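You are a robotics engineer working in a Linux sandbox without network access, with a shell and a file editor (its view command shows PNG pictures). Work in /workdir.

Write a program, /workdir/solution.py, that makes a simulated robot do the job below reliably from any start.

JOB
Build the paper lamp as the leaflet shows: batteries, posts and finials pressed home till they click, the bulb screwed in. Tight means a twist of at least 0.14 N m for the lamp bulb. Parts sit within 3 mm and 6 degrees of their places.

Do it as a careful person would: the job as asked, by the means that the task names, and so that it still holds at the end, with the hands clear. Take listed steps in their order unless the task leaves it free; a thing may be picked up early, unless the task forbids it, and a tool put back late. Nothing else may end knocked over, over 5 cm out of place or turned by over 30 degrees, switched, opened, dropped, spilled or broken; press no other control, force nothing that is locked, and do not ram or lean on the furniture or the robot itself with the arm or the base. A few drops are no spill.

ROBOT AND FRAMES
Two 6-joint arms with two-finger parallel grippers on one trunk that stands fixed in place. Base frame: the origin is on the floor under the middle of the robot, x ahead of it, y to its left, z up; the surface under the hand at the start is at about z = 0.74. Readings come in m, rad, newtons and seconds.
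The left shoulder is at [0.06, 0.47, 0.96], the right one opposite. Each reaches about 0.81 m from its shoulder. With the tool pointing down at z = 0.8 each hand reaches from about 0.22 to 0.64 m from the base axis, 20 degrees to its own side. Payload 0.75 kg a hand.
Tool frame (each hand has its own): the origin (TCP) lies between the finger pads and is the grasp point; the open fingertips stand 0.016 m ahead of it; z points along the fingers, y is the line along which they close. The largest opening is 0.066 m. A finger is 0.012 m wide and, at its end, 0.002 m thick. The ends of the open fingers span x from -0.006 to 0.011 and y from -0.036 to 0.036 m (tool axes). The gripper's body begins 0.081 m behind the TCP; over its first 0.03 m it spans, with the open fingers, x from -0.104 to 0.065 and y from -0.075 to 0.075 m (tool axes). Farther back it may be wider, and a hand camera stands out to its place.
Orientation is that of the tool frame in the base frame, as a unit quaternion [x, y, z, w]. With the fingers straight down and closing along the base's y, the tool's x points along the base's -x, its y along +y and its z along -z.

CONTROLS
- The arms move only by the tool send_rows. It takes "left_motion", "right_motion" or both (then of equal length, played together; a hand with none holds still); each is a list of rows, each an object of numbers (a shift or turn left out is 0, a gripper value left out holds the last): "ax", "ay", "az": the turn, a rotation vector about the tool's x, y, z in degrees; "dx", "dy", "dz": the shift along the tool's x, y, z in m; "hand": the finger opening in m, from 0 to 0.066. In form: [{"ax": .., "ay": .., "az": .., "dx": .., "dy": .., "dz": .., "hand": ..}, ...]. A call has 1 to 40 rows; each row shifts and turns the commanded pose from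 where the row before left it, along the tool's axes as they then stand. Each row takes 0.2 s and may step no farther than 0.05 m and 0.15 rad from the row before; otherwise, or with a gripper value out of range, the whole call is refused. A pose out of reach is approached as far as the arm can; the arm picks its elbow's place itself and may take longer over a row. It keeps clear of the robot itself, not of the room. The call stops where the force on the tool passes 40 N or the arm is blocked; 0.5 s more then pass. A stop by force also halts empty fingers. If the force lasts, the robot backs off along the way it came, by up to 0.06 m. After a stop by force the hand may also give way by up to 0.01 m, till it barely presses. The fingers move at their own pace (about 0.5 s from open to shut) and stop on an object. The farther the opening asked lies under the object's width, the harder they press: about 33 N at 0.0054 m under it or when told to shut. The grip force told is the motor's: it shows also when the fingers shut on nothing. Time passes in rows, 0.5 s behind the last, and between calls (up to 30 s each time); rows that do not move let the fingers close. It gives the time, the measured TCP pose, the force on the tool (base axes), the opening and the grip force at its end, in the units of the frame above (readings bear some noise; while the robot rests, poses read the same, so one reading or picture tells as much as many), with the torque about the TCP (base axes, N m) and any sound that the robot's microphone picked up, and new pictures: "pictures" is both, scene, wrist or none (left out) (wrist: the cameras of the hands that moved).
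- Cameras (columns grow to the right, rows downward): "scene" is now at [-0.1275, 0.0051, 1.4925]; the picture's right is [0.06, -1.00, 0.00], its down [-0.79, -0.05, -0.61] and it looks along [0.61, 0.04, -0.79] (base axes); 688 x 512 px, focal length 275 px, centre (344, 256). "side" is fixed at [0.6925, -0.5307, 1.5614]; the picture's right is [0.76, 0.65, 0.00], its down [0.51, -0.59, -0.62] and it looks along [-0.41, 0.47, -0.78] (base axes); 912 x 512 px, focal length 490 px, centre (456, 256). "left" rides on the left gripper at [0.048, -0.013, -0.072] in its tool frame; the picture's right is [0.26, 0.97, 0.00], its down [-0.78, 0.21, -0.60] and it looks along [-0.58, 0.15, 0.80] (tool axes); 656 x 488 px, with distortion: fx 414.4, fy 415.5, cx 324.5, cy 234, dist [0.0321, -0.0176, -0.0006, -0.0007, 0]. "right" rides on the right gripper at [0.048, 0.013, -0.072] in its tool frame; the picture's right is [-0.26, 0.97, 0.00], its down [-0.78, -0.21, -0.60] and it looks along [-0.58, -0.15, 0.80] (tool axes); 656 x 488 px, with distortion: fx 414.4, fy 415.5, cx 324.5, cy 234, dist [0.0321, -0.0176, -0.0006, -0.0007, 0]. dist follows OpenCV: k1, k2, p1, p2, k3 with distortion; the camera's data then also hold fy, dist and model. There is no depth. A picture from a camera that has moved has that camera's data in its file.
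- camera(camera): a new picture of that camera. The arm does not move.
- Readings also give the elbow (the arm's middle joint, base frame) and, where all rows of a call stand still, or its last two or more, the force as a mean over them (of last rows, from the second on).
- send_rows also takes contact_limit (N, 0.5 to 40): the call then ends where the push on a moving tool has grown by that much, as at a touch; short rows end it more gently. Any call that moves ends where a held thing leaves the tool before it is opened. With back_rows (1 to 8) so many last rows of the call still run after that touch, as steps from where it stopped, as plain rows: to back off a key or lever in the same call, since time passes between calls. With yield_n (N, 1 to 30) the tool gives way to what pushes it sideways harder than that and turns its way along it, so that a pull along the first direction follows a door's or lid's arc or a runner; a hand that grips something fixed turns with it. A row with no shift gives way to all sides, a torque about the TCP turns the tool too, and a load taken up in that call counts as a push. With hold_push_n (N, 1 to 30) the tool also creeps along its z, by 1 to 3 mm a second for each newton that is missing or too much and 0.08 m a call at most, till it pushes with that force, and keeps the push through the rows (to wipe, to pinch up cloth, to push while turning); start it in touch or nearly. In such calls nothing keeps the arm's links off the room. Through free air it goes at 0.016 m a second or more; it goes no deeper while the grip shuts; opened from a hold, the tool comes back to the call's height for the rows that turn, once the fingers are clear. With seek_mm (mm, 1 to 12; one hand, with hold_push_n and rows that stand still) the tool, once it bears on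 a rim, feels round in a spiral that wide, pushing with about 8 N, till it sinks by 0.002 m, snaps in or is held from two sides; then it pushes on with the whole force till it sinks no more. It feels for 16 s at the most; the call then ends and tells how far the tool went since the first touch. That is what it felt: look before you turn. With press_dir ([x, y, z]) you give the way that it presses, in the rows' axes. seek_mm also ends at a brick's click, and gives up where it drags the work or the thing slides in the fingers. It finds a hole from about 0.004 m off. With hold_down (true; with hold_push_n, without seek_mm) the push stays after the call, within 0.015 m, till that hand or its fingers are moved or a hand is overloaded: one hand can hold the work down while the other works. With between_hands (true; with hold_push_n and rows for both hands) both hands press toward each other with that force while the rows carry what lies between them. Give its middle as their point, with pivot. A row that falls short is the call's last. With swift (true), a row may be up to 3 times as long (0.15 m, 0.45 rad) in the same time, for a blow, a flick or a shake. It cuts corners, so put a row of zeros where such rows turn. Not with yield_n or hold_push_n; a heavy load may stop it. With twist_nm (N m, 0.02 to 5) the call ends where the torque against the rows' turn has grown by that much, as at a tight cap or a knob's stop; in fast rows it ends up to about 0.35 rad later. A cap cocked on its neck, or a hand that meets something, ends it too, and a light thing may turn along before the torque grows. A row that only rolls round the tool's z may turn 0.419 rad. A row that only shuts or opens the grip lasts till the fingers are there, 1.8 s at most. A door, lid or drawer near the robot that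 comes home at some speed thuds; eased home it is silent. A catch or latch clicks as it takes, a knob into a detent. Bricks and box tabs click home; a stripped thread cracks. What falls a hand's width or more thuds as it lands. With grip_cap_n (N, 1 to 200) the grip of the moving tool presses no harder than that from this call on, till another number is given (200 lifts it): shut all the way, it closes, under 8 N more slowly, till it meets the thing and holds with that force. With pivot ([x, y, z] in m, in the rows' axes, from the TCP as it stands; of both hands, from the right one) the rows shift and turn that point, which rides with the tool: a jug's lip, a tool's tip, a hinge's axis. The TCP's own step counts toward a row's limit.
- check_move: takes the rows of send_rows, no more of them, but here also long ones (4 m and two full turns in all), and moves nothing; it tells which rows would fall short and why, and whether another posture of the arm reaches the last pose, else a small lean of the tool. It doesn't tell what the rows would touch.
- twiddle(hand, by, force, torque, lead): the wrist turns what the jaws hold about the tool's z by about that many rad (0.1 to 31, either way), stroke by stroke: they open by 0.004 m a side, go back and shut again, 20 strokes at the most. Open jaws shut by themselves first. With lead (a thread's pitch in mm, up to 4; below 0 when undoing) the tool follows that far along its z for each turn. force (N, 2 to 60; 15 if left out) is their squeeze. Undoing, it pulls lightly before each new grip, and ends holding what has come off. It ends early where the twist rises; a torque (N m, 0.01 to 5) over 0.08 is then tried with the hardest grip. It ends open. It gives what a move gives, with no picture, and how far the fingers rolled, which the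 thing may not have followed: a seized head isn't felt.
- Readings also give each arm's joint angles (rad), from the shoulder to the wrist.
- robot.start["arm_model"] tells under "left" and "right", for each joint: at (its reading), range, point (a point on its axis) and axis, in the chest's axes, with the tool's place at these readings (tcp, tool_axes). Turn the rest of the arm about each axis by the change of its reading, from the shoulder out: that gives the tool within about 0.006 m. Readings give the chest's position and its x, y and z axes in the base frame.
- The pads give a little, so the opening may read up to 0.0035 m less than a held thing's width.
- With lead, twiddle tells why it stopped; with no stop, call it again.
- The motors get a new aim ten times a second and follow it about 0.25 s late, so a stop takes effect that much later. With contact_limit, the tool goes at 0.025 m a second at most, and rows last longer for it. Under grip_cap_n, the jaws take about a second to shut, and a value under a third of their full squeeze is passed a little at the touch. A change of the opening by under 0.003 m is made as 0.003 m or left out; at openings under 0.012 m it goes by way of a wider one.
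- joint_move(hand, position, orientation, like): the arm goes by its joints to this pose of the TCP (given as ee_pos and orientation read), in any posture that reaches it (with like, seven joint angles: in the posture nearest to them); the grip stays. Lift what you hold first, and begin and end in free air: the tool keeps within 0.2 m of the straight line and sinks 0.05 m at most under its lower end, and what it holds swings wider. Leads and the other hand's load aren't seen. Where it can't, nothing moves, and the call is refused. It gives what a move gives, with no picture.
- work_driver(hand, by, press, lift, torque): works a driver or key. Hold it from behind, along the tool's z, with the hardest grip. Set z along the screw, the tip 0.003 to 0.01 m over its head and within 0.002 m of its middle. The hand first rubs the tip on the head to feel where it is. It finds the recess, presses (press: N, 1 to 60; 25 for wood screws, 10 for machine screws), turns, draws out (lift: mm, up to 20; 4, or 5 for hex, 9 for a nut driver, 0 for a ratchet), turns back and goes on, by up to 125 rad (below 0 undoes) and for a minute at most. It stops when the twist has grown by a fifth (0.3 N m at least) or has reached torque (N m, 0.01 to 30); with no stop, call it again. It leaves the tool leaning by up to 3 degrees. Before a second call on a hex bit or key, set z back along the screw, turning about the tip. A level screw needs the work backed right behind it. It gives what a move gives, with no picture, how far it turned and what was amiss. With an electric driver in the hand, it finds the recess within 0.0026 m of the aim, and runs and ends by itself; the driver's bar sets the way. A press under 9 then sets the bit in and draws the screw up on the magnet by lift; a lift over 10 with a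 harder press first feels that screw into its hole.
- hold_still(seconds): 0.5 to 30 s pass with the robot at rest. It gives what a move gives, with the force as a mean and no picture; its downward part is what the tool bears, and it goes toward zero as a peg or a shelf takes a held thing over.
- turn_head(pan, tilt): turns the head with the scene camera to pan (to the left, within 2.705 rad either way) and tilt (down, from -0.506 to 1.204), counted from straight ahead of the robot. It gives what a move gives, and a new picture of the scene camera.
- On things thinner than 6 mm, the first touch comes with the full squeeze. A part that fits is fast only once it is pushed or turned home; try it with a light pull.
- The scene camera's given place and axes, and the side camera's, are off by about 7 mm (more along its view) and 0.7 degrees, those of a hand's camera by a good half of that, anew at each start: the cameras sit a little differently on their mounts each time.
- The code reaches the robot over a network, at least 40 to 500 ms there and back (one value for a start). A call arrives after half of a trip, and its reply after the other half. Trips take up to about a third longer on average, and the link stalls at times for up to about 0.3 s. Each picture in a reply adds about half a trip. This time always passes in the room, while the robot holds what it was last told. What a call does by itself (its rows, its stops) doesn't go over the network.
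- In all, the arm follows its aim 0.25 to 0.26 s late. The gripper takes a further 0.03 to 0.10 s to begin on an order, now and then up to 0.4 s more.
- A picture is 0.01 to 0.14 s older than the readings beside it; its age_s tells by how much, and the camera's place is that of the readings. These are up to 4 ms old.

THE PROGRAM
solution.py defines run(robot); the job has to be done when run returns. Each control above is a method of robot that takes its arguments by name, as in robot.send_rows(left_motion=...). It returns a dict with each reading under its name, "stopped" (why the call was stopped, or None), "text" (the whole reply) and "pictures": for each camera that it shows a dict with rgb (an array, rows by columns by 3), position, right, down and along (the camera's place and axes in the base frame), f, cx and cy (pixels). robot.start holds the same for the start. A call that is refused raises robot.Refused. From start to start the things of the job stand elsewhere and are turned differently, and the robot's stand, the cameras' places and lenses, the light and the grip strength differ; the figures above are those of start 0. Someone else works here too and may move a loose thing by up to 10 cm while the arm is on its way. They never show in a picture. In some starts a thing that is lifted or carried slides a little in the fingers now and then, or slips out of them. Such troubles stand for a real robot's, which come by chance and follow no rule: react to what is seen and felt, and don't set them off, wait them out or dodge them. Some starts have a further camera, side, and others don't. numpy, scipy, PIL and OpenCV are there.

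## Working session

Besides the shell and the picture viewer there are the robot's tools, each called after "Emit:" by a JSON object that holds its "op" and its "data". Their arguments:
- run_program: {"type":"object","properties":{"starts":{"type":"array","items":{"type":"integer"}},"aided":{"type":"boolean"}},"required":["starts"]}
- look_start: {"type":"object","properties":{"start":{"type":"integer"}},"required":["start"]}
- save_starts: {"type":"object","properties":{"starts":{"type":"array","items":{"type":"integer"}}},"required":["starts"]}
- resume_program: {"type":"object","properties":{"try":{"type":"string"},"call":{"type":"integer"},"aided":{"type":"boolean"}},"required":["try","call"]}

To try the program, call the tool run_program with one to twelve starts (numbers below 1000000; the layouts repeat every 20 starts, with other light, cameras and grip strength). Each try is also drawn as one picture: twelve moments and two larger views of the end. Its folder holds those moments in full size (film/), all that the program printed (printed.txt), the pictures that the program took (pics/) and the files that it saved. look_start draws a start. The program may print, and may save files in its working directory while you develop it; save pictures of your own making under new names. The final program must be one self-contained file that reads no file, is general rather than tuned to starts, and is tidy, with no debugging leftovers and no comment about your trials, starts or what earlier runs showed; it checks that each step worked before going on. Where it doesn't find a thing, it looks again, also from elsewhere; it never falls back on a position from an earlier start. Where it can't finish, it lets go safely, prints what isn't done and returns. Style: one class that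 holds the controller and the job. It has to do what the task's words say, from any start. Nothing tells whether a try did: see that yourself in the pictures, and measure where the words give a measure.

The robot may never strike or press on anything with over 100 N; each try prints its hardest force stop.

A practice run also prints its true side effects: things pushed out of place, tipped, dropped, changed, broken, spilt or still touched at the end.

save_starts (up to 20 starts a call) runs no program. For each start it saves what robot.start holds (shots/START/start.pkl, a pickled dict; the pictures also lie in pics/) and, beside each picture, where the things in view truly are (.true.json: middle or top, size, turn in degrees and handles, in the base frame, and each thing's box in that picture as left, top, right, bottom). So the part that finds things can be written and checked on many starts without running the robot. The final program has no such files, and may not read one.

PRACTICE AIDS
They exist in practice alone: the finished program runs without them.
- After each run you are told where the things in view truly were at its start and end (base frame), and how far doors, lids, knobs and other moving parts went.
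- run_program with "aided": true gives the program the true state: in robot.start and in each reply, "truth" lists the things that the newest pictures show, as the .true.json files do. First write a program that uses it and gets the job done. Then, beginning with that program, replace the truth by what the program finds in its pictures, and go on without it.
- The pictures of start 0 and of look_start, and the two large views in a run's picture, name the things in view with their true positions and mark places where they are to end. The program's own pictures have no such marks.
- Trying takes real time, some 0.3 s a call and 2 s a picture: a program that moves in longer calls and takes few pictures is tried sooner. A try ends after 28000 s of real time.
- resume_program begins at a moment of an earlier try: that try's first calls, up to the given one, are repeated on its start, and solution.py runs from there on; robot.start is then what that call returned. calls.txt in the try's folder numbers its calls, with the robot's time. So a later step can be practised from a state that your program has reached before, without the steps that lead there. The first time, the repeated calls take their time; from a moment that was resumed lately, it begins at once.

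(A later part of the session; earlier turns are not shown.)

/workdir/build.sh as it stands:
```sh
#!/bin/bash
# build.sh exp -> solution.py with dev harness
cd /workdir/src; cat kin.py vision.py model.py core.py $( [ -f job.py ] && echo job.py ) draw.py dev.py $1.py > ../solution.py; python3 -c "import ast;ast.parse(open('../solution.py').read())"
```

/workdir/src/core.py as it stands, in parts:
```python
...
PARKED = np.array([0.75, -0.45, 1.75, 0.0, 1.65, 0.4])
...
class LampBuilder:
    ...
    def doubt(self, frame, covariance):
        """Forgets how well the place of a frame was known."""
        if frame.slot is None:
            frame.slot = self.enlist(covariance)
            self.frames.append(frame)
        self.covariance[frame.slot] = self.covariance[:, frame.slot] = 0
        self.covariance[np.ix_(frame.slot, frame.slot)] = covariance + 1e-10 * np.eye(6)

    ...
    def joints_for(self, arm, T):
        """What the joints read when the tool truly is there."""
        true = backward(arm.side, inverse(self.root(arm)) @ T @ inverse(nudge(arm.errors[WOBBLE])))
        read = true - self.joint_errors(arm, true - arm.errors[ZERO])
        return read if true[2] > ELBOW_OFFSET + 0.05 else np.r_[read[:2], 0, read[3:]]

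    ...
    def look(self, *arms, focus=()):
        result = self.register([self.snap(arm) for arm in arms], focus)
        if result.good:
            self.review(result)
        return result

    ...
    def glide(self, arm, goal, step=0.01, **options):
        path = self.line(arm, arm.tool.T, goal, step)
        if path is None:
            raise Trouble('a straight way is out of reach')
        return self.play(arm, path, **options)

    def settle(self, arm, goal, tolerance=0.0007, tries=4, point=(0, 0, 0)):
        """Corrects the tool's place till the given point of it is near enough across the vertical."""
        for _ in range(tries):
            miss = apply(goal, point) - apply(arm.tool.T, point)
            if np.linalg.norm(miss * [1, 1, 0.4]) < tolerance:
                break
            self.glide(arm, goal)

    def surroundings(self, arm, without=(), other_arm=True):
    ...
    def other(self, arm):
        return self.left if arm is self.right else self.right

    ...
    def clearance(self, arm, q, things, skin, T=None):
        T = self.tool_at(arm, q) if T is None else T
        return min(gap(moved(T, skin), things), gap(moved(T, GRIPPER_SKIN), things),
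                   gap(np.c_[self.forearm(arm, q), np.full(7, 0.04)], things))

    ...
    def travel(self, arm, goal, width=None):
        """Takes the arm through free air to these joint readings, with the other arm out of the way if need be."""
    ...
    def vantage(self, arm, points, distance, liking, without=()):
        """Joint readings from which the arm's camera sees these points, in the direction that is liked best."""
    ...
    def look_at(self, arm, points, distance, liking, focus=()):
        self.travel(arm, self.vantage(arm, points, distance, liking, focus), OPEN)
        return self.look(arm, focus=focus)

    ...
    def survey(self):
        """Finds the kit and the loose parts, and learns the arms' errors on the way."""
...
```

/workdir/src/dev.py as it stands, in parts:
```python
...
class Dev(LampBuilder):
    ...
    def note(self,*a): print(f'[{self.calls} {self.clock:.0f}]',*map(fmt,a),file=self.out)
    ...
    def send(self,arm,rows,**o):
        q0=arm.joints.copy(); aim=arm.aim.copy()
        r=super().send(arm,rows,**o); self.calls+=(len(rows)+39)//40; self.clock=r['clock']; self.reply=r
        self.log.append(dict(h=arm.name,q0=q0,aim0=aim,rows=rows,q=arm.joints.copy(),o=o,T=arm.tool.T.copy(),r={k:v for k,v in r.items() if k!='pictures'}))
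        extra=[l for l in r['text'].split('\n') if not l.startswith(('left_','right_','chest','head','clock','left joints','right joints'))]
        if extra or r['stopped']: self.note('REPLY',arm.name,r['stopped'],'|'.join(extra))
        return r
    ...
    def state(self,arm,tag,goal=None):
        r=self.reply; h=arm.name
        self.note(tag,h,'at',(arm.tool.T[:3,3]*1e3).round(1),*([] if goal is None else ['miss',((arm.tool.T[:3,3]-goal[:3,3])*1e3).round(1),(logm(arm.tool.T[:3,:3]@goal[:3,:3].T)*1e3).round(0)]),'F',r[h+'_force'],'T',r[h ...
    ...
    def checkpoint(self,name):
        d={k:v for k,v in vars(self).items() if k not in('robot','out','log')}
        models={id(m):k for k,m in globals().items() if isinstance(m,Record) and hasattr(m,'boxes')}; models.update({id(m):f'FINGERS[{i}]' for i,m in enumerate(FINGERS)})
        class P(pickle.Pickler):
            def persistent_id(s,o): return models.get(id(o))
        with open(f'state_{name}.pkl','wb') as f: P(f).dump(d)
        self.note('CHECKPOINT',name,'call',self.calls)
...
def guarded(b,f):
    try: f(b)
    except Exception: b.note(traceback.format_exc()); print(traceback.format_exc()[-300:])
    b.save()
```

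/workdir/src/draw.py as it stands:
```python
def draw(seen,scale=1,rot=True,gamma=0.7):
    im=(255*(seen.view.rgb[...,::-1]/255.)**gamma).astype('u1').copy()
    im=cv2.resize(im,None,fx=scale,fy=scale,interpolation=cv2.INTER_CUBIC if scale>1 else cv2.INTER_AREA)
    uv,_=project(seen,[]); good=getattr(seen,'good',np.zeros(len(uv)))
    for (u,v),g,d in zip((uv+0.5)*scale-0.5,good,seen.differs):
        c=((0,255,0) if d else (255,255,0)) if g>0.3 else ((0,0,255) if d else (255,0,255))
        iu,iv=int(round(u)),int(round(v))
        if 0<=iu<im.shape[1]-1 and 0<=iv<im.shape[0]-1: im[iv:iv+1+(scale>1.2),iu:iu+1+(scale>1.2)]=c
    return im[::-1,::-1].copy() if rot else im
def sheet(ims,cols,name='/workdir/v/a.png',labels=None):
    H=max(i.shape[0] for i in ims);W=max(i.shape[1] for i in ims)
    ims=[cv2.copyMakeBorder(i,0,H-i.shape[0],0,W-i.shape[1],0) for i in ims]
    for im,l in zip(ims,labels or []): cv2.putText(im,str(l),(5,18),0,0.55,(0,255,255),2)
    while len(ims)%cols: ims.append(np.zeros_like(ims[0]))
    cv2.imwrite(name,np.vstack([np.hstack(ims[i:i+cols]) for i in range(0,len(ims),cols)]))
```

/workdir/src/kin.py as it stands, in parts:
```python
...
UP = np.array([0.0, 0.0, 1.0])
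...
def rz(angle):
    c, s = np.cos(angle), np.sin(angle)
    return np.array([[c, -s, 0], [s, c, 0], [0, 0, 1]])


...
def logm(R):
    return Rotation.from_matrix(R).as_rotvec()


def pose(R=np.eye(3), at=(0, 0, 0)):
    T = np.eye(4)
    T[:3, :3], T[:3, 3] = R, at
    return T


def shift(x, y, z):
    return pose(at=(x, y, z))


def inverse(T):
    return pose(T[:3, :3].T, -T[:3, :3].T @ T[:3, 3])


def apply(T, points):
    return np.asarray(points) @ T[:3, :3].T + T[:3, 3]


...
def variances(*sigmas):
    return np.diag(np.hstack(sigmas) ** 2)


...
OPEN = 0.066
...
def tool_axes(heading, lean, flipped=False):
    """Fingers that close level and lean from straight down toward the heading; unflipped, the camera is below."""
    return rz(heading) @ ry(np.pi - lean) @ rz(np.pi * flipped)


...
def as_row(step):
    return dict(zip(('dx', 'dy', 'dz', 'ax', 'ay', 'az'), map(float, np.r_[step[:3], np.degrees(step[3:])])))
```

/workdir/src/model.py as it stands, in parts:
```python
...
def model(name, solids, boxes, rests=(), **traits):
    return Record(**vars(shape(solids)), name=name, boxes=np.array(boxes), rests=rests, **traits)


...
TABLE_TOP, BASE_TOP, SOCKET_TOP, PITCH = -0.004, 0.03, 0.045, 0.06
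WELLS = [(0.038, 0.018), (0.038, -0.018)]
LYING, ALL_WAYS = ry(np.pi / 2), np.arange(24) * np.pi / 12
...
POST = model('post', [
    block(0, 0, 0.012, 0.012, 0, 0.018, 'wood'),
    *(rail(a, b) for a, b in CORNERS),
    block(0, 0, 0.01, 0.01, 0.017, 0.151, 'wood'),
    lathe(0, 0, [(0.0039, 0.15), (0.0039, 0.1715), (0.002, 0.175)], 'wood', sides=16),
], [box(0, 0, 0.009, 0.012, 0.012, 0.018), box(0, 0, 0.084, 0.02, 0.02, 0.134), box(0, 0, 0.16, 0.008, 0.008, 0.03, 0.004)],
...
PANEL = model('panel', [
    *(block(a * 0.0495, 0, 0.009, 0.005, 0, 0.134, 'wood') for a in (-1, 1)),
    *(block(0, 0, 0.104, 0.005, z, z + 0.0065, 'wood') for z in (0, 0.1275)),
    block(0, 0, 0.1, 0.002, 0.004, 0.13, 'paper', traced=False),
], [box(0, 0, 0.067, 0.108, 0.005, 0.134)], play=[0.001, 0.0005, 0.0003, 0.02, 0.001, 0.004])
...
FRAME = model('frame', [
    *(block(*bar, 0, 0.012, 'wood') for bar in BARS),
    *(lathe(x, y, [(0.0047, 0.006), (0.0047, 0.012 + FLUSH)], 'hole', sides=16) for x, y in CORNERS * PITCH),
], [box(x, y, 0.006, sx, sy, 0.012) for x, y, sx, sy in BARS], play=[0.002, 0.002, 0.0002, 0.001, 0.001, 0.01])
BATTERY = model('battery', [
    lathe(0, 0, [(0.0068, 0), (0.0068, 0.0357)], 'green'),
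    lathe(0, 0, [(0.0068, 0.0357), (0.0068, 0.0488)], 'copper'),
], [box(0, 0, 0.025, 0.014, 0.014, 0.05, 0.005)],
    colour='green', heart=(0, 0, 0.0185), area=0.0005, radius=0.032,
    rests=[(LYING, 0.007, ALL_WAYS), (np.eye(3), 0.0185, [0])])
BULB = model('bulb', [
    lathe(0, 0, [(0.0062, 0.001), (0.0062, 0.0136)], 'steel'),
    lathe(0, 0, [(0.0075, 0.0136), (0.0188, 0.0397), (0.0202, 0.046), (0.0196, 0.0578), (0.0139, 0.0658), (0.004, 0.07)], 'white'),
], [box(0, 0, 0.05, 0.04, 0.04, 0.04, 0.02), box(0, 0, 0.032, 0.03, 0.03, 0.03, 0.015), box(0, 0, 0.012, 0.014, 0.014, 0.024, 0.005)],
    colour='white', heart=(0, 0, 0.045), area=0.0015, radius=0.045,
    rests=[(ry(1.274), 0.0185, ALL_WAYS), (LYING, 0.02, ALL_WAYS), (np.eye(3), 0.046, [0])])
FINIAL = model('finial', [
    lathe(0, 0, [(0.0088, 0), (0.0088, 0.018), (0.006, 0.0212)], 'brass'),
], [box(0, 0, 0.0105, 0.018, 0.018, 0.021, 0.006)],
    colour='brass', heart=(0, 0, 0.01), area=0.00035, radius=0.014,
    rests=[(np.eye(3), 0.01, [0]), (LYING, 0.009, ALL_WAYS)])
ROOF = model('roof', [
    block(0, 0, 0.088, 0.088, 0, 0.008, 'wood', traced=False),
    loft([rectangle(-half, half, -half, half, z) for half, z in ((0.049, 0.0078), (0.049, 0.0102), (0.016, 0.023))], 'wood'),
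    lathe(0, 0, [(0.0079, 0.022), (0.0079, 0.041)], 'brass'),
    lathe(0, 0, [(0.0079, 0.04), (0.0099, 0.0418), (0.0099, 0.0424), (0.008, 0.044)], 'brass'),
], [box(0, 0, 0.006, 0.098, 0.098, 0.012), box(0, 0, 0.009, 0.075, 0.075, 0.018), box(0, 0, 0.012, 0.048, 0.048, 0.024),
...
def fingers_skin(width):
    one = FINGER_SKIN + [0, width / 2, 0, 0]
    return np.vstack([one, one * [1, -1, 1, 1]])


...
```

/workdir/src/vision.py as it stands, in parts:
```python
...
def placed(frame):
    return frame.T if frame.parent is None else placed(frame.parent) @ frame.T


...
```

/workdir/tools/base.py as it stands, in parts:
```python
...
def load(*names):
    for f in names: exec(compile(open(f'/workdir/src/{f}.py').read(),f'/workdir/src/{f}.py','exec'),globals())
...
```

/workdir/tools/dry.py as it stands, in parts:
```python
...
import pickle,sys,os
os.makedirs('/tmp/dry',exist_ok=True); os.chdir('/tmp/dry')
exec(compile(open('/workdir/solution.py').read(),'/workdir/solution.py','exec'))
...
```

```bash
cd /workdir; sed -i 's/if extra or r\[.stopped.\]: self.note/extra=[l for l in extra if l.strip()]\n        if extra or r["stopped"]: self.note/' src/dev.py
cat > src/exp4.py <<'E'
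START=int(os.getcwd().split('start')[-1])
def grip(point,heading,lean,flipped,depth):
    R=tool_axes(heading,lean,flipped); return pose(R,np.array(point)-R@[0.003,0,depth])
def best_grip(b,arms,part,grips,goals,opening,prefer=lambda G:0,lift=0.04):
    out=[]
    for arm in arms:
        things=b.surroundings(arm,without=[part],other_arm=False); skin=fingers_skin(opening)
        for G in grips:
            T=part.T@G; qs=[b.joints_for(arm,X) for X in (T,T@shift(0,0,-0.04),shift(0,0,lift)@T)]
            s=min(map(slack,qs))
            if s<0.02: continue
            c=min(b.clearance(arm,q,things,skin) for q in qs[:2])
            if c<0.001: continue
            for D in goals:
                if D is None: out.append((min(s,0.2)+10*min(c,0.01)+prefer(G),arm,G,D,s,c)); continue
                qd=[b.joints_for(arm,X) for X in (D@G,shift(0,0,lift)@D@G)]; s2=min(map(slack,qd))
                if s2<0.02: continue
                c2=b.clearance(arm,qd[0],things,skin)
                if c2<0.001: continue
                out.append((min(s,s2,0.2)+10*min(c,c2,0.01)+prefer(G),arm,G,D,min(s,s2),min(c,c2)))
    o=max(out,key=lambda o:o[0]); b.note('plan',len(out),o[1].name,o[2][:3,2],o[2][:3,0],o[4],o[5]); return o[1:4]
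def observe(b,arm,points,focus,d=0.16,along=None,pitch=0.4):
    o=b.other(arm); y=arm.tool.T[:3,1] if along is None else along
    try: b.travel(o,b.vantage(o,points,d,lambda a:2*abs(a@y)-2*abs(a[2]+pitch),focus),OPEN)
    except Trouble as t: b.note('no observer',t)
    return b.look(arm,o,focus=focus)
def take(b,arm,part,G,opening,cap=200,watch=False):
    b.travel(arm,b.joints_for(arm,part.T@G@shift(0,0,-0.04)),opening)
    b.look(arm,focus=[part]); T=part.T@G
    b.glide(arm,T@shift(0,0,-0.005)); b.glide(arm,T); b.settle(arm,T,0.001,3); b.state(arm,'at part',T)
    if watch: observe(b,arm,[T[:3,3]],[part])
    b.send(arm,[{'hand':0.0}],grip_cap_n=cap); b.state(arm,'closed',T)
    if watch: b.look(arm,b.other(arm),focus=[part])
    part.T=inverse(arm.tool.T)@part.T; part.parent=arm.tool; arm.held=part
    b.doubt(part,variances([0.002]*3,[0.03]*3))
def lift(b,arm,h):
    b.glide(arm,shift(0,0,h)@arm.tool.T); b.state(arm,'lifted')
def release(b,arm,opening,back=0.03):
    part=arm.held; b.send(arm,[{'hand':opening}]); b.state(arm,'opened')
    part.T=placed(part); part.parent=None; arm.held=None; b.doubt(part,variances([0.002]*3,[0.03]*3))
    b.glide(arm,arm.tool.T@shift(0,0,-back))
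def bring(b,arm,D,h):
    part=arm.held
    b.travel(arm,b.joints_for(arm,shift(0,0,h+0.02)@D@inverse(part.T)))
    b.glide(arm,shift(0,0,h)@D@inverse(part.T))
    observe(b,arm,[apply(D,[0,0,h]),apply(D,[0,0,h+0.03])],[part]); where(b,part,D)
def where(b,part,D):
    P=placed(part); b.note(part.model.name,'off',((P[:3,3]-D[:3,3])*1e3).round(1),'axis',(P[:3,2]*1e3).round(0),'inhand',(part.T[:3,3]*1e3).round(1),part.T[:3,2].round(3))
def descend(b,arm,D,hs,look=()):
    part=arm.held
    for h in hs:
        T=shift(0,0,h)@D@inverse(part.T); b.glide(arm,T); b.state(arm,f'h {h}',T); where(b,part,D)
        if h in look: b.look(arm,b.other(arm),focus=[part]); where(b,part,D)
def push(b,arm,D,force,seek=None):
    down=arm.tool.T[:3,:3].T@-UP; o=dict(hold_push_n=force,press_dir=list(map(float,down)))
    if seek: o['seek_mm']=seek
    b.send(arm,[{}]*(2 if seek else 15),**o); b.state(arm,f'pushed {force}')
    if arm.held: where(b,arm.held,D); b.look(arm,b.other(arm),focus=[arm.held]); where(b,arm.held,D)
def of(b,kind): return [p for p in b.parts if p.model is kind]
Q=np.arange(4)*np.pi/2
def show(b,arm,dirs=3):
    part=arm.held; T=b.joints_for(arm,arm.tool.T)
    c=apply(placed(part),part.model.boxes[0][:3]); o=b.other(arm)
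    for k,(pitch,d) in enumerate(((0.0,0.15),(0.6,0.15),(-0.3,0.15))[:dirs]):
        observe(b,arm,[c],[part],d,pitch=pitch)
def posts(b):
    b.checkpoint('surveyed')
    for k,(c,depth,lean,seek) in enumerate((((-1,1),0.006,0.9,3),((1,1),0.0,1.2,None))):
        part=of(b,POST)[k]; D0=shift(c[0]*PITCH,c[1]*PITCH,0.013)
        arm,G,D=best_grip(b,[b.left],part,[grip((0,0,0.12),h,l,f,depth) for h in Q for l in np.arange(0.4,1.6,0.1) for f in(0,1)],[D0@pose(rz(a)) for a in Q],0.04,lambda G:-0.1*abs(np.arccos(-G[2,2])-lean))
        take(b,arm,part,G,0.04); lift(b,arm,0.04); b.look(arm,focus=[part]); where(b,part,D)
        bring(b,arm,D,0.025); b.checkpoint(f'post{k}')
        descend(b,arm,D,[0.021,0.019,0.015,0.01,0.005,0.002],[0.019,0.01,0.002])
        for f in (8,15,25): push(b,arm,D,f,seek if f==8 else None)
        release(b,arm,0.04); b.look(arm,b.other(arm),focus=[part]); where(b,part,D)
def shove(b):
    arm=b.right; base=b.parts[0]
    for name,p,d,h,l in (('base',(0.0,-0.076,0.02),(0,1,0),1.0,0.7),('frame',(0.0,0.144,0.019),(0,1,0),1.0,0.7),('stand',(-0.155,0.134,0.012),(0,1,0),1.0,0.5),('ring',(-0.168,0.015,0.008),(1,0,0),0.5,0.3)):
        p,d=np.array(p),np.array(d)
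        if name!='base': continue
        T=grip(p,h,l,0,0.016); T0=shift(*(-0.015*d))@T
        b.travel(arm,b.joints_for(arm,shift(0,0,0.04)@T0),0.0); b.glide(arm,T0); b.settle(arm,T0)
        for k in range(8):
            b.send(arm,[as_row(np.r_[arm.tool.T[:3,:3].T@d*0.008,0,0,0])]); b.state(arm,'shove '+name)
        b.send(arm,[as_row(np.r_[arm.tool.T[:3,:3].T@d*-0.032,0,0,0])]*2); arm.aim=arm.joints.copy()
        lift(b,arm,0.06); b.doubt(base,variances([0.02,0.02,0.0002,0.001,0.001,0.1])); b.look_at(arm,[(0,0,0.03)],0.25,lambda a:-a[2],[base]); b.note(base.T[:3,3],logm(base.T[:3,:3]))
    for arm,h,l,f in ((b.right,1.0,0.6,0),(b.left,-0.3,1.0,0),(b.right,0.2,0.8,0)):
        b.travel(b.other(arm),PARKED)
        T=grip((-0.035,-arm.side*0.035,0.03),h,l,f,0.016); b.travel(arm,b.joints_for(arm,shift(0,0,0.03)@T),0.0); b.glide(arm,shift(0,0,0.003)@T)
        n=0
        for k in range(14):
            r=b.send(arm,[as_row(np.r_[arm.tool.T[:3,:3].T@UP*-0.005,0,0,0])]+[{}]*3); b.state(arm,'press'); n+=1
            if r['stopped'] or r[arm.name+'_force'][2]>28: break
        for k in range(n+2): b.send(arm,[as_row(np.r_[arm.tool.T[:3,:3].T@UP*0.005,0,0,0])]+[{}]*2); b.state(arm,'ease')
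        lift(b,arm,0.04)
def level(part):
    z=part.T[:3,2]
    if abs(z[2])<0.9: y=np.cross(UP,z); y/=np.linalg.norm(y); part.T=pose(np.c_[np.cross(y,z),y,z],part.T[:3,3])
def battery(b):
    for k,part in enumerate(of(b,BATTERY)):
        level(part); D0=shift(*WELLS[k],0.012)
        arm,G,D=best_grip(b,b.arms,part,[grip((0,0,0.036),0,l,f,d) for l in np.arange(0.4,1.4,0.1) for f in(0,1) for d in (0.008,0.011)],[D0@pose(rz(a)) for a in ALL_WAYS],0.03)
        take(b,arm,part,G,0.03,watch=True); lift(b,arm,0.06); b.look(arm,focus=[part]); where(b,part,D)
        bring(b,arm,D,0.026); b.checkpoint(f'battery{k}')
        descend(b,arm,D,[0.022,0.02,0.016,0.01,0.005,0.002,0],[0.02,0.01,0])
        for f in (8,15,25): push(b,arm,D,f,3 if f==8 else None)
        release(b,arm,0.03); b.look(arm,b.other(arm),focus=[part]); where(b,part,D)
def bulb(b):
    part=of(b,BULB)[0]; level(part); D0=shift(0,0,0.033)
    arm,G,D=best_grip(b,b.arms,part,[grip((0,0,0.048),h,l,f,0.006) for h in ALL_WAYS for l in np.arange(0.2,1.4,0.1) for f in(0,1)],[D0@pose(rz(a)) for a in ALL_WAYS],0.06,lambda G:-0.3*G[2,2])
    take(b,arm,part,G,0.06,cap=15,watch=True); lift(b,arm,0.06); b.look(arm,focus=[part]); where(b,part,D)
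    bring(b,arm,D,0.02); b.checkpoint('bulb')
    descend(b,arm,D,[0.016,0.014,0.011,0.008,0.005,0.002],[0.014,0.008,0.002])
    push(b,arm,D,5,3); b.checkpoint('bulbin')
def others(b):
    for kind,grips,opening,h in ((PANEL,[grip((0,0,0.131),h,l,f,0.011) for h in(0,np.pi) for l in np.arange(0.2,1.3,0.1) for f in(0,1)],0.025,0.05),
        (FINIAL,[grip((0,0,0.012),h,l,f,0.008) for h in ALL_WAYS for l in np.arange(0.2,1.0,0.1) for f in(0,1)],0.04,0.2),
        (ROOF,[grip((0,0,0.034),h,l,f,0.008) for h in ALL_WAYS for l in np.arange(0.2,1.0,0.1) for f in(0,1)],0.04,0.2),
        (FRAME,[pose(rz(a))@grip((0,0.0607,0.006),h,l,f,0.008) for a in Q for h in(0,np.pi) for l in np.arange(0.2,1.0,0.1) for f in(0,1)],0.055,0.15)):
        part=of(b,kind)[0]; home=part.T.copy()
        arm,G,D=best_grip(b,b.arms,part,grips,[shift(0,0,h)@home],opening)
        take(b,arm,part,G,opening,watch=True); lift(b,arm,h); b.look(arm,focus=[part]); where(b,part,D); show(b,arm)
        b.travel(b.other(arm),PARKED)
        descend(b,arm,home,[0.03,0.02,0.01,0.002,-0.002]); release(b,arm,opening); b.look(arm,focus=[part])
def exp(b):
    b.survey()
    {0:posts,1:shove,2:battery,5:bulb,8:others}[START](b)
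def run(robot): guarded(Dev(robot),exp)
E
./build.sh exp4; mkdir -p /tmp/dry/start0; sed -i "s#os.makedirs('/tmp/dry',exist_ok=True); os.chdir('/tmp/dry')#d='/tmp/dry/start'+sys.argv[1]; os.makedirs(d,exist_ok=True); os.chdir(d)#" tools/dry.py; python3 tools/dry.py 0 1500 | cut -c1-200;  python3 tools/dry.py 1 600 | cut -c1-200; python3 -c "
import json
for s in (2,8):
    print([ (t['name'],t.get('middle')) for t in json.load(open(__import__('glob').glob(f'/workdir/shots/{s}/pics/*side*.true.json')[0]))['things'] if 'batt' in t['name'] or 'bulb' in t['name']])"
```

```text
0.362]
[54 127] h 0.002 left at [ 60.1  59.  137.8] miss [0.1 0.1 0. ] [-0. -0.  0.] F [0.0, 0.2, 0.9] T [0.05, -0.02, 0.01] w 0 0.1
[54 127] post off [0.1 0.1 2. ] axis [  -0.    0. 1000.] inhand [114.8  -0.   43.5] [-0.932  0.    -0.362]
[54 127] post off [0.1 0.1 2. ] axis [  -0.    0. 1000.] inhand [114.8  -0.   43.5] [-0.932  0.    -0.362]
[55 131] pushed 8 left at [ 60.1  59.  137.8] F [0.0, 0.2, 0.9] T [0.05, -0.02, 0.01] w 0 0.1
[55 131] post off [0.1 0.1 2. ] axis [  -0.    0. 1000.] inhand [114.8  -0.   43.5] [-0.932  0.    -0.362]
[55 131] post off [0.1 0.1 2. ] axis [  -0.    0. 1000.] inhand [114.8  -0.   43.5] [-0.932  0.    -0.362]
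[56 134] pushed 15 left at [ 60.1  59.  137.8] F [0.0, 0.2, 0.9] T [0.05, -0.02, 0.01] w 0 0.1
[56 134] post off [0.1 0.1 2. ] axis [  -0.    0. 1000.] inhand [114.8  -0.   43.5] [-0.932  0.    -0.362]
[56 134] post off [0.1 0.1 2. ] axis [  -0.    0. 1000.] inhand [114.8  -0.   43.5] [-0.932  0.    -0.362]
[57 138] pushed 25 left at [ 60.1  59.  137.8] F [0.0, 0.2, 0.9] T [0.05, -0.02, 0.01] w 0 0.1
[57 138] post off [0.1 0.1 2. ] axis [  -0.    0. 1000.] inhand [114.8  -0.   43.5] [-0.932  0.    -0.362]
[57 138] post off [0.1 0.1 2. ] axis [  -0.    0. 1000.] inhand [114.8  -0.   43.5] [-0.932  0.    -0.362]
[58 139] opened left at [ 60.1  59.  137.8] F [0.0, 0.2, 0.9] T [0.05, -0.02, 0.01] w 0.04 0.1
[59 140] post off [0.1 0.1 2. ] axis [  -0.    0. 1000.] inhand [60.1 60.1 15. ] [-0.  0.  1.]
[59 140] cpu 5.396 real 4.402 MB 152

ease right at [-44.1 -36.9  36.3] F [-0.2, -0.1, -0.7] T [-0.04, 0.06, 0.04] w 0 0.2
[132 253] ease right at [-44.1 -36.9  41.3] F [-0.2, -0.1, -0.7] T [-0.04, 0.06, 0.04] w 0 0.2
[133 254] ease right at [-44.1 -36.9  46.3] F [-0.2, -0.1, -0.7] T [-0.04, 0.06, 0.04] w 0 0.2
[134 255] ease right at [-44.1 -36.9  51.3] F [-0.2, -0.1, -0.7] T [-0.04, 0.06, 0.04] w 0 0.2
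[135 257] ease right at [-44.1 -36.9  56.3] F [-0.2, -0.1, -0.7] T [-0.04, 0.06, 0.04] w 0 0.2
[136 258] lifted right at [-44.1 -37.  106.3] F [-0.2, -0.1, -0.7] T [-0.04, 0.06, 0.04] w 0 0.2
[136 258] cpu 4.926 real 3.994 MB 156

[('lamp battery', None), ('lamp battery', None), ('lamp bulb', None)]
[('lamp battery', None), ('lamp battery', None), ('lamp bulb', None)]
```

Emit:
{"op": "run_program", "data": {"starts": [0,1,2,5,8]}}

```text
start 0: the program ran to its end; ended at 224 s after 123 calls; force stops 0; side effects: hanji frame is still touched; picture: runs/007_start0/film.png
truly, at the start (base frame, m): paper panel middle [0.33, -0.148, 0.816], turned 0.0 degrees; paper panel middle [0.33, -0.208, 0.816], turned 0.0 degrees; paper panel middle [0.33, -0.268, 0.816], turned 0.0 degrees; paper panel middle [0.33, -0.328, 0.816], turned 0.0 degrees; top frame middle [0.49, 0.22, 0.767], turned -90.0 degrees; lamp roof middle [0.5, -0.19, 0.771], turned -90.0 degrees; lamp battery middle [0.3, 0.079, 0.756], turned -19.0 degrees; lamp battery middle [0.344, -0.008, 0.756], turned -82.0 degrees; lamp bulb middle [0.352, -0.09, 0.765], turned 142.0 degrees; corner post middle [0.335, 0.15, 0.837], turned -90.0 degrees; brass finial middle [0.443, -0.284, 0.759], turned 18.0 degrees; corner post middle [0.335, 0.215, 0.837], turned -90.0 degrees; brass finial middle [0.578, -0.193, 0.759], turned 75.0 degrees; corner post middle [0.335, 0.28, 0.837], turned -90.0 degrees; brass finial middle [0.411, -0.154, 0.759], turned -73.0 degrees; corner post middle [0.335, 0.345, 0.837], turned -90.0 degrees
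truly, at the end (base frame, m): paper panel middle [0.33, -0.148, 0.816], turned 0.0 degrees; paper panel middle [0.33, -0.208, 0.816], turned 0.0 degrees; paper panel middle [0.33, -0.268, 0.816], turned 0.0 degrees; paper panel middle [0.33, -0.328, 0.816], turned 0.0 degrees; top frame middle [0.494, 0.221, 0.767], turned -89.0 degrees; lamp roof middle [0.5, -0.19, 0.771], turned -90.0 degrees; lamp battery middle [0.3, 0.079, 0.756], turned -19.0 degrees; lamp battery middle [0.344, -0.008, 0.756], turned -82.0 degrees; lamp bulb middle [0.352, -0.09, 0.765], turned 142.0 degrees; corner post middle [0.431, 0.058, 0.85], turned -92.0 degrees; brass finial middle [0.443, -0.284, 0.759], turned 18.0 degrees; corner post middle [0.552, -0.032, 0.789], turned -180.0 degrees; brass finial middle [0.578, -0.193, 0.759], turned 75.0 degrees; corner post middle [0.335, 0.28, 0.837], turned -90.0 degrees; brass finial middle [0.411, -0.154, 0.759], turned -73.0 degrees; corner post middle [0.335, 0.345, 0.837], turned -90.0 degrees

start 1: the program ran to its end; ended at 235 s after 130 calls; force stops 0; side effects: none; picture: runs/007_start1/film.png
truly, at the start (base frame, m): paper panel middle [0.33, -0.198, 0.816], turned 0.0 degrees; paper panel middle [0.33, -0.258, 0.816], turned 0.0 degrees; paper panel middle [0.33, -0.318, 0.816], turned 0.0 degrees; paper panel middle [0.33, -0.378, 0.816], turned 0.0 degrees; top frame middle [0.49, 0.17, 0.767], turned -90.0 degrees; lamp roof middle [0.532, -0.268, 0.771], turned -17.0 degrees; lamp battery middle [0.282, -0.141, 0.756], turned -83.0 degrees; lamp battery middle [0.364, -0.152, 0.756], turned -24.0 degrees; lamp bulb middle [0.371, -0.039, 0.765], turned 29.0 degrees; corner post middle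 [0.335, 0.1, 0.837], turned -90.0 degrees; brass finial middle [0.321, -0.161, 0.759], turned 41.0 degrees; corner post middle [0.335, 0.165, 0.837], turned -90.0 degrees; brass finial middle [0.341, -0.44, 0.759], turned -25.0 degrees; corner post middle [0.335, 0.23, 0.837], turned -90.0 degrees; brass finial middle [0.429, -0.328, 0.759], turned -16.0 degrees; corner post middle [0.335, 0.295, 0.837], turned -90.0 degrees
truly, at the end (base frame, m): paper panel middle [0.33, -0.197, 0.816], turned 0.0 degrees; paper panel middle [0.33, -0.257, 0.816], turned 0.0 degrees; paper panel middle [0.33, -0.317, 0.816], turned 0.0 degrees; paper panel middle [0.33, -0.377, 0.816], turned 0.0 degrees; top frame middle [0.49, 0.17, 0.767], turned -90.0 degrees; lamp roof middle [0.532, -0.268, 0.771], turned -17.0 degrees; lamp battery middle [0.282, -0.141, 0.756], turned -83.0 degrees; lamp battery middle [0.364, -0.152, 0.756], turned -24.0 degrees; lamp bulb middle [0.372, -0.039, 0.765], turned 29.0 degrees; corner post middle [0.335, 0.1, 0.837], turned -90.0 degrees; brass finial middle [0.321, -0.161, 0.759], turned 41.0 degrees; corner post middle [0.335, 0.165, 0.837], turned -90.0 degrees; brass finial middle [0.341, -0.44, 0.759], turned -25.0 degrees; corner post middle [0.335, 0.23, 0.837], turned -90.0 degrees; brass finial middle [0.429, -0.328, 0.759], turned -16.0 degrees; corner post middle [0.335, 0.295, 0.837], turned -90.0 degrees

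start 2: the program ran to its end; ended at 80 s after 45 calls; force stops 0; side effects: none; picture: runs/007_start2/film.png
truly, at the start (base frame, m): paper panel middle [0.33, -0.148, 0.816], turned 0.0 degrees; paper panel middle [0.33, -0.208, 0.816], turned 0.0 degrees; paper panel middle [0.33, -0.268, 0.816], turned 0.0 degrees; paper panel middle [0.33, -0.328, 0.816], turned 0.0 degrees; top frame middle [0.49, 0.22, 0.767], turned -90.0 degrees; lamp roof middle [0.455, -0.208, 0.771], turned -89.0 degrees; lamp battery middle [0.362, 0.112, 0.756], turned 50.0 degrees; lamp battery middle [0.291, 0.038, 0.756], turned -90.0 degrees; lamp bulb middle [0.367, -0.064, 0.765], turned 96.0 degrees; corner post middle [0.335, 0.15, 0.837], turned -90.0 degrees; brass finial middle [0.423, -0.335, 0.759], turned -94.0 degrees; corner post middle [0.335, 0.215, 0.837], turned -90.0 degrees; brass finial middle [0.541, -0.151, 0.759], turned 51.0 degrees; corner post middle [0.335, 0.28, 0.837], turned -90.0 degrees; brass finial middle [0.531, -0.275, 0.759], turned -89.0 degrees; corner post middle [0.335, 0.345, 0.837], turned -90.0 degrees
truly, at the end (base frame, m): paper panel middle [0.33, -0.148, 0.816], turned 0.0 degrees; paper panel middle [0.33, -0.208, 0.816], turned 0.0 degrees; paper panel middle [0.33, -0.268, 0.816], turned 0.0 degrees; paper panel middle [0.33, -0.328, 0.816], turned 0.0 degrees; top frame middle [0.49, 0.22, 0.767], turned -90.0 degrees; lamp roof middle [0.455, -0.208, 0.771], turned -89.0 degrees; lamp battery middle [0.362, 0.112, 0.756], turned 50.0 degrees; lamp battery middle [0.291, 0.038, 0.756], turned -90.0 degrees; lamp bulb middle [0.367, -0.064, 0.765], turned 96.0 degrees; corner post middle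 [0.335, 0.15, 0.837], turned -90.0 degrees; brass finial middle [0.423, -0.335, 0.759], turned -94.0 degrees; corner post middle [0.335, 0.215, 0.837], turned -90.0 degrees; brass finial middle [0.541, -0.151, 0.759], turned 51.0 degrees; corner post middle [0.335, 0.28, 0.837], turned -90.0 degrees; brass finial middle [0.531, -0.275, 0.759], turned -89.0 degrees; corner post middle [0.335, 0.345, 0.837], turned -90.0 degrees
^^^^^^^^^^^^^^^^^^^^^^^^^^^^^^^^^^^^^^^^^^^^^^^^^^^^^^^^^^^^^^^^^^^^^^^^^^^^^^^^^^^^^^^^^^^^^
  File "solution.py", line 1288, in best_grip
    o=max(out,key=lambda o:o[0]); b.note('plan',len(out),o[1].name,o[2][:3,2],o[2][:3,0],o[4],o[5]); return o[1:4]
ValueError: max() iterable argument is empty

start 5: the program ran to its end; ended at 133 s after 61 calls; force stops 0; side effects: none; picture: runs/007_start5/film.png
truly, at the start (base frame, m): paper panel middle [0.33, -0.148, 0.816], turned 0.0 degrees; paper panel middle [0.33, -0.208, 0.816], turned 0.0 degrees; paper panel middle [0.33, -0.268, 0.816], turned 0.0 degrees; paper panel middle [0.33, -0.328, 0.816], turned 0.0 degrees; top frame middle [0.49, 0.22, 0.767], turned -90.0 degrees; lamp roof middle [0.514, -0.232, 0.771], turned 25.0 degrees; lamp battery middle [0.312, 0.049, 0.756], turned 10.0 degrees; lamp battery middle [0.321, 0.111, 0.756], turned -48.0 degrees; lamp bulb middle [0.335, -0.06, 0.784], turned -90.0 degrees; corner post middle [0.335, 0.15, 0.837], turned -90.0 degrees; brass finial middle [0.497, -0.116, 0.759], turned -91.0 degrees; corner post middle [0.335, 0.215, 0.837], turned -90.0 degrees; brass finial middle [0.479, -0.378, 0.759], turned -119.0 degrees; corner post middle [0.335, 0.28, 0.837], turned -90.0 degrees; brass finial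 middle [0.49, -0.329, 0.759], turned -22.0 degrees; corner post middle [0.335, 0.345, 0.837], turned -90.0 degrees
truly, at the end (base frame, m): paper panel middle [0.33, -0.148, 0.816], turned 0.0 degrees; paper panel middle [0.33, -0.208, 0.816], turned 0.0 degrees; paper panel middle [0.33, -0.268, 0.816], turned 0.0 degrees; paper panel middle [0.33, -0.328, 0.816], turned 0.0 degrees; top frame middle [0.49, 0.22, 0.767], turned -90.0 degrees; lamp roof middle [0.514, -0.232, 0.771], turned 25.0 degrees; lamp battery middle [0.312, 0.049, 0.756], turned 10.0 degrees; lamp battery middle [0.321, 0.111, 0.756], turned -48.0 degrees; lamp bulb middle [0.335, -0.06, 0.784], turned -90.0 degrees; corner post middle [0.335, 0.15, 0.837], turned -90.0 degrees; brass finial middle [0.497, -0.116, 0.759], turned -91.0 degrees; corner post middle [0.335, 0.215, 0.837], turned -90.0 degrees; brass finial middle [0.479, -0.378, 0.759], turned -119.0 degrees; corner post middle [0.335, 0.28, 0.837], turned -90.0 degrees; brass finial middle [0.49, -0.329, 0.759], turned -22.0 degrees; corner post middle [0.335, 0.345, 0.837], turned -90.0 degrees
y", line 1311, in bring
    b.travel(arm,b.joints_for(arm,shift(0,0,h+0.02)@D@inverse(part.T)))
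    ~~~~~~~~^^^^^^^^^^^^^^^^^^^^^^^^^^^^^^^^^^^^^^^^^^^^^^^^^^^^^^^^^^^
  File "solution.py", line 1146, in travel
    raise Trouble('no free way for the arm')
<run_path>.Trouble: no free way for the arm

start 8: the program ran to its end; ended at 269 s after 163 calls; force stops 0; side effects: hanji frame is still touched; picture: runs/007_start8/film.png
truly, at the start (base frame, m): paper panel middle [0.33, -0.148, 0.816], turned 0.0 degrees; paper panel middle [0.33, -0.208, 0.816], turned 0.0 degrees; paper panel middle [0.33, -0.268, 0.816], turned 0.0 degrees; paper panel middle [0.33, -0.328, 0.816], turned 0.0 degrees; top frame middle [0.49, 0.22, 0.767], turned -90.0 degrees; lamp roof middle [0.5, -0.19, 0.771], turned -90.0 degrees; lamp battery middle [0.307, -0.007, 0.756], turned 5.0 degrees; lamp battery middle [0.466, -0.108, 0.756], turned 79.0 degrees; lamp bulb middle [0.358, -0.101, 0.765], turned -24.0 degrees; corner post middle [0.335, 0.15, 0.837], turned -90.0 degrees; brass finial middle [0.419, -0.29, 0.759], turned -3.0 degrees; corner post middle [0.335, 0.215, 0.837], turned -90.0 degrees; brass finial middle [0.574, -0.139, 0.759], turned -106.0 degrees; corner post middle [0.335, 0.28, 0.837], turned -90.0 degrees; brass finial middle [0.495, -0.316, 0.759], turned -69.0 degrees; corner post middle [0.335, 0.345, 0.837], turned -90.0 degrees
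truly, at the end (base frame, m): paper panel middle [0.328, -0.15, 0.826], turned -1.0 degrees; paper panel middle [0.331, -0.209, 0.816], turned 0.0 degrees; paper panel middle [0.33, -0.268, 0.816], turned 0.0 degrees; paper panel middle [0.33, -0.328, 0.816], turned 0.0 degrees; top frame middle [0.491, 0.224, 0.899], turned -88.0 degrees; lamp roof middle [0.502, -0.189, 0.771], turned -90.0 degrees; lamp battery middle [0.307, -0.007, 0.756], turned 5.0 degrees; lamp battery middle [0.466, -0.108, 0.756], turned 79.0 degrees; lamp bulb middle [0.358, -0.101, 0.765], turned -24.0 degrees; corner post middle [0.335, 0.15, 0.837], turned -90.0 degrees; brass finial middle [0.421, -0.291, 0.759], turned -3.0 degrees; corner post middle [0.335, 0.215, 0.837], turned -90.0 degrees; brass finial middle [0.574, -0.139, 0.759], turned -106.0 degrees; corner post middle [0.335, 0.28, 0.837], turned -90.0 degrees; brass finial middle [0.495, -0.316, 0.759], turned -69.0 degrees; corner post middle [0.335, 0.345, 0.837], turned -90.0 degrees
   ~~~~~~~~~~~~~~~~~~~~~~~~~~~~~~~~~~~~~~~~~~~~~~~~~~^^^
  File "solution.py", line 1390, in others
    b.travel(b.other(arm),PARKED)
    ~~~~~~~~^^^^^^^^^^^^^^^^^^^^^
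  File "solution.py", line 1146, in travel
    raise Trouble('no free way for the arm')
<run_path>.Trouble: no free way for the arm
```

```bash
cd /workdir; sed -n '/CHECKPOINT surveyed/,$p' runs/007_start0/dev.txt | sed 's/inhand.*//; s/ T \[[^]]*\]//' | cut -c1-330
```

```text
[45 83] CHECKPOINT surveyed call 45
[45 83] plan 95 left [ 0.7833  0.     -0.6216] [-0.6216  0.     -0.7833] 0.6148 0.01573
[47 90] see 15 left [-0.5  0.3  0.4 -1.3 -1.9 -0.2] [  0.84 564.44] post [  0.91 194.34] [-0.   0.   0.   0.3  0.3  2.7]
[49 94] at part left at [-158.5  149.6  126.4] miss [-0.4 -0.3 -0.8] [ 4.  6. -2.] F [-5.7, 11.0, 4.5] w 0.04 0.1
[50 95] closed left at [-157.7  149.   126.5] miss [ 0.4 -0.9 -0.7] [ 1.  4. -1.] F [-5.1, 11.0, 3.7] w 0.0187 32.8
[51 97] lifted left at [-157.7  149.5  165.4] F [-0.2, 2.2, -10.3] w 0.0187 33
[52 97] see 16 left [ 0.  -0.1  0.3 -0.1 -1.8 -0.3] [  0.8  460.11] post [  0.77 181.31] [-0.3 -0.4  1.8  1.   7.2 26.8]
[52 97] post off [-94.4  90.6  28. ] axis [   1.   -4. 1000.] 
[57 106] see 17 left [-0.9  0.1  0.1 -0.1 -0.9 -0.2] right [ 0.1  0.8  0.1 -1.6  0.  -0.6] [   0.82 1239.48] post [  0.76 289.33] [-0.3  0.  -0.1  0.3 -0.2  1.1]
[57 106] post off [ 1.3 -0.7 22.4] axis [   2.    0. 1000.] 
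[57 106] CHECKPOINT post0 call 57
[58 109] h 0.021 left at [-62.3  59.2 155.7] miss [ 0.5 -0.5 -2. ] [ 1.  2. -1.] F [0.9, 0.0, 4.1] w 0.0187 33.2
[58 109] post off [ 0.2 -0.4 19. ] axis [   2.   -1. 1000.] 
[59 110] h 0.019 left at [-62.7  59.8 155.3] miss [ 0.   0.  -0.4] [4. 2. 2.] F [6.5, -11.0, -4.8] w 0.0187 32.8
[59 110] post off [-0.3  0.5 18.6] axis [   2.   -4. 1000.] 
[61 110] see 18 left [-0.2 -0.   0.   0.3  0.3 -0.3] right [0.1 0.1 0.  0.  0.2 0.1] [   0.83 1237.55] post [  0.77 284.98] [-0.1  0.  -0.   0.2 -0.3  0.1]
[61 110] post off [ 0.1  0.8 17.7] axis [   2.   -3. 1000.] 
[62 113] h 0.015 left at [-62.7  58.6 153.7] miss [-0.  -1.1  2. ] [ 0. -7. -1.] F [0.8, -2.1, 8.0] w 0.0187 32.6
[62 113] post off [ 0.8 -1.  17. ] axis [  -7.   -0. 1000.] 
[63 114] h 0.01 left at [-61.3  59.2 146.3] miss [ 1.3 -0.5 -0.4] [-4. -9. -1.] F [1.1, -4.2, 4.5] w 0.0187 32.8
[63 114] post off [ 2.4 -1.1  9.6] axis [  -9.    4. 1000.] 
[65 114] see 19 left [-0.4  0.2 -0.  -0.3  0.4 -0.1] right [ 0.1  0.1  0.   0.   0.1 -0. ] [   0.78 1138.56] post [  0.38 182.88] [-0.  -0.   0.   0.2 -0.  -0. ]
[65 114] post off [ 2.5 -0.7  8. ] axis [  -8.    4. 1000.] 
[66 117] h 0.005 left at [-62.6  60.1 140.2] miss [-0.   0.3 -1.4] [ 1.  1. -0.] F [0.6, 3.5, 6.2] w 0.0187 32.4
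[66 117] post off [-0.2  0.4  3.6] axis [   1.   -1. 1000.] 
[67 118] h 0.002 left at [-63.1  59.  140.1] miss [-0.5 -0.8  1.5] [ 5. -3. -7.] F [-1.1, 3.9, 9.2] w 0.0187 33.1
[67 118] post off [-0.1 -0.1  3.5] axis [  -3.   -5. 1000.] 
[69 118] see 20 left [-0.1 -0.  -0.1  0.2  0.6  0.3] right [-0.1  0.1 -0.  -0.1 -0.2 -0.2] [   0.82 1264.41] post [  0.77 286.45] [-0.1  0.   0.   0.3 -0.1 -0.1]
[69 118] post off [0.3 0.2 2.5] axis [  -3.   -7. 1000.] 
[70 125] REPLY left stopped in row 2 (left hand): it sank and bears again, or is held from two sides; the commanded pose is now the measured one the left tool went since the first touch: [-0.0005, 0.0016, -0.0015]|heard: snap|stopped in row 2 (left hand): it sank and bears again, or is held from two sides; the commanded pose is 
[70 125] pushed 8 left at [-63.7  60.5 138.8] F [3.3, 1.3, -2.4] w 0.0187 32.8
[70 125] post off [ 1.5 -0.9  2.2] axis [ -21.   13. 1000.] 
[72 125] see 21 left [-0.4  0.1  0.2  0.2  0.  -0.5] right [ 0.2  0.  -0.1 -0.3  0.1 -0.1] [   0.72 1255.35] post [  0.34 285.81] [-0.   0.  -0.   0.2  0.1 -0.1]
[72 125] post off [ 2.  -0.7  1. ] axis [ -21.   12. 1000.] 
[73 131] pushed 15 left at [-60.9  58.7 138. ] F [-9.5, 7.7, 17.5] w 0.0189 32.9
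[73 131] post off [ 8.7 -4.2  1.7] axis [-57.  25. 998.] 
[75 131] see 22 left [-0.2  0.1 -0.  -0.3  0.5  0.1] right [-0.2  0.2  0.  -0.4 -0.1 -0.1] [   0.58 1225.54] post [  0.19 290.05] [-0.   0.  -0.   0.1 -0.   0. ]
[75 131] post off [ 8.8 -4.   0.7] axis [-57.  25. 998.] 
[76 136] pushed 25 left at [-55.1  57.7 123.3] F [-6.4, 9.7, 23.4] w 0.0189 32.7
[76 136] post off [ 18.3  -5.8 -12.6] axis [-88.  30. 996.] 
[78 136] see 23 left [-0.2  0.2 -0.  -0.2  0.4  0.1] right [-0.1  0.2  0.  -0.3 -0.1 -0.1] [   0.5  1221.78] post [  0.11 292.65] [-0.   0.  -0.   0.1  0.  -0. ]
[78 136] post off [ 19.   -5.5 -13.7] axis [-88.  30. 996.] 
[79 139] opened left at [-59.4  60.8  95.8] F [1.1, -1.0, 4.5] w 0.0398 0
[82 141] see 24 left [0.  0.3 0.  0.3 1.3 0.9] right [-0.   0.1  0.1  0.   0.1 -0. ] [   0.56 1237.06] post [  0.59 180.62] [-2.2 -0.6  0.3 17.7  2.8 -8.8]
[82 141] post off [  6.4  -1.7 -40.5] axis [-43.  -0. 999.] 
[82 141] plan 77 left [ 0.932   0.     -0.3624] [-0.3624  0.     -0.932 ] 0.2855 0.01654
[85 158] see 25 left [ 0.1  0.8  0.1 -0.8 -1.6  0.9] [  0.85 225.51] post [ 0.78 99.68] [ 0.   0.   0.   0.5  0.1 -0.1]
[89 164] at part left at [-153.8  215.4  125.2] miss [0.3 0.3 1. ] [-9. -1.  9.] F [4.2, -8.3, -8.4] w 0.0398 0.1
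[90 166] closed left at [-154.2  216.   125.8] miss [-0.1  0.9  1.6] [-12.  -3.  10.] F [3.7, -6.6, -5.4] w 0.0187 33.5
[91 168] lifted left at [-153.9  216.8  165.3] F [-1.1, 0.0, -10.9] w 0.0187 33.3
[92 168] see 26 left [ 0.4  0.4 -0.1 -0.1  0.1 -0.2] [  0.78 239.52] post [  0.75 196.52] [-0.1  0.5  1.7 -7.9 -0.1 42.9]
[92 168] post off [-215.2  156.    28.1] axis [   5.   14. 1000.] 
[98 189] see 27 left [-0.8 -0.  -0.3  1.3 -1.7 -0.4] right [ 0.7  0.9 -0.5 -2.8 -2.3  3.1] [  0.66 998.96] post [  0.76 324.77] [-1.8 -0.3  0.3 -2.  15.7 -0.6]
[98 189] post off [-0.8  0.4 18.5] axis [  18.   -2. 1000.] 
[98 189] CHECKPOINT post1 call 98
[99 192] h 0.021 left at [ 58.7  58.1 155. ] miss [-0.7 -0.9 -1.4] [-6. 11.  2.] F [16.9, -7.7, -1.9] w 0.0187 33
[99 192] post off [-2.  -1.6 19.6] axis [  11.    6. 1000.] 
[100 193] h 0.019 left at [ 58.9  58.7 155. ] miss [-0.6 -0.3  0.6] [-0.  1. -3.] F [-10.2, 3.5, -1.9] w 0.0187 33.1
[100 193] post off [-0.7 -0.4 19.6] axis [   1.    0. 1000.] 
[102 193] see 28 left [-0.  -0.   0.   0.3 -0.   0.2] right [ 0.3 -0.  -0.1 -0.2 -1.   0.5] [   0.65 1021.26] post [  0.7  327.85] [-0.3 -0.1  0.  -0.6  1.7  0.2]
[102 193] post off [ 2.7  1.1 19.5] axis [  -5.   -1. 1000.] 
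[103 196] h 0.015 left at [ 61.9  58.3 154.8] miss [ 2.5 -0.6  4.5] [-17. -10.   8.] F [4.9, -0.8, 9.1] w 0.0187 33.4
[103 196] post off [ 3.8 -2.7 19.5] axis [ -10.   17. 1000.] 
[104 197] h 0.01 left at [ 61.1  57.9 154.5] miss [ 1.6 -1.   9.2] [-18. -10.   3.] F [-5.5, 2.6, 13.1] w 0.0187 32.6
[104 197] post off [ 2.9 -3.2 19.2] axis [ -10.   18. 1000.] 
[106 197] see 29 left [-0.3 -0.  -0.1  0.3 -0.3  0.1] right [ 0.1  0.  -0.  -0.3 -0.6  0.2] [   0.6  1014.03] post [  0.56 332.28] [-0.   0.1 -0.   0.6  0.  -0. ]
[106 197] post off [ 4.1 -2.8 18.1] axis [ -11.   19. 1000.] 
[107 200] h 0.005 left at [ 61.   56.3 154.1] miss [ 1.5 -2.6 13.7] [-18.  -7.   4.] F [-13.0, 5.7, 18.5] w 0.0187 32.8
[107 200] post off [ 2.4 -4.8 18.7] axis [  -7.   18. 1000.] 
[108 201] h 0.002 left at [ 60.4  56.1 149.4] miss [ 0.9 -2.8 12.1] [-18. -19.  -3.] F [7.2, -6.1, 22.5] w 0.0189 32.7
[108 201] post off [ 3.3 -5.  14.1] axis [ -19.   18. 1000.] 
[110 201] see 30 left [-0.2 -0.1 -0.1  0.7 -0.3  0. ] right [ 0.1 -0.1 -0.  -0.  -0.8  0.1] [  0.53 910.31] post [  0.32 222.26] [-0.  -0.  -0.   0.1 -0.1  0.3]
[110 201] post off [ 4.9 -4.5 12.7] axis [ -20.   20. 1000.] 
[111 207] pushed 8 left at [ 59.2  57.4 148.4] F [14.3, -9.1, 12.2] w 0.0189 33.1
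[111 207] post off [ 0.7 -2.  13. ] axis [  -8.    4. 1000.] 
[113 207] see 31 left [-0.1 -0.  -0.1  0.3  0.2  0.2] right [ 0.1  0.   0.   0.  -0.6 -0.1] [  0.53 929.19] post [  0.3  223.07] [-0.   0.  -0.   0.   0.1 -0.1]
[113 207] post off [ 2.4 -1.5 12.1] axis [ -10.    5. 1000.] 
[114 212] pushed 15 left at [ 59.2  57.8 148.4] F [2.5, -2.1, 17.9] w 0.0189 32.7
[114 212] post off [ 0.8 -1.7 13. ] axis [  -9.    5. 1000.] 
[116 212] see 32 left [-0.1 -0.  -0.   0.1  0.2  0.1] right [ 0.   0.   0.1  0.1 -0.6 -0.1] [   0.53 1028.29] post [  0.32 318.42] [-0.   0.  -0.   0.1  0.  -0.1]
[116 212] post off [ 2.6 -1.2 12.1] axis [ -11.    5. 1000.] 
[117 218] pushed 25 left at [ 60.7  56.6 128.3] F [-15.5, 5.2, 27.6] w 0.0187 32.8
[117 218] post off [ 2.9 -4.8 -7.1] axis [ -13.   21. 1000.] 
[119 218] see 33 left [-0.1  0.  -0.1  0.4  0.4 -0.2] right [ 0.  -0.   0.   0.2 -0.5  0. ] [  0.56 881.69] post [  0.32 201.87] [ 0.  -0.  -0.   0.  -0.2  0. ]
[119 218] post off [ 4.6 -4.4 -8.3] axis [ -15.   22. 1000.] 
[120 221] opened left at [53.6 67.1 73.6] F [7.0, -3.3, 1.3] w 0.0398 0
[123 222] see 34 left [0. 0. 0. 0. 0. 0.] right [0. 0. 0. 0. 0. 0.] [  0.37 503.8 ] post [  0.07 161.63] [0. 0. 0. 0. 0. 0.]
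[123 222] post off [-10.   15.1 -61.5] axis [ 34. -56. 998.] 
[123 222] cpu 21.61 real 493.7 MB 184
```

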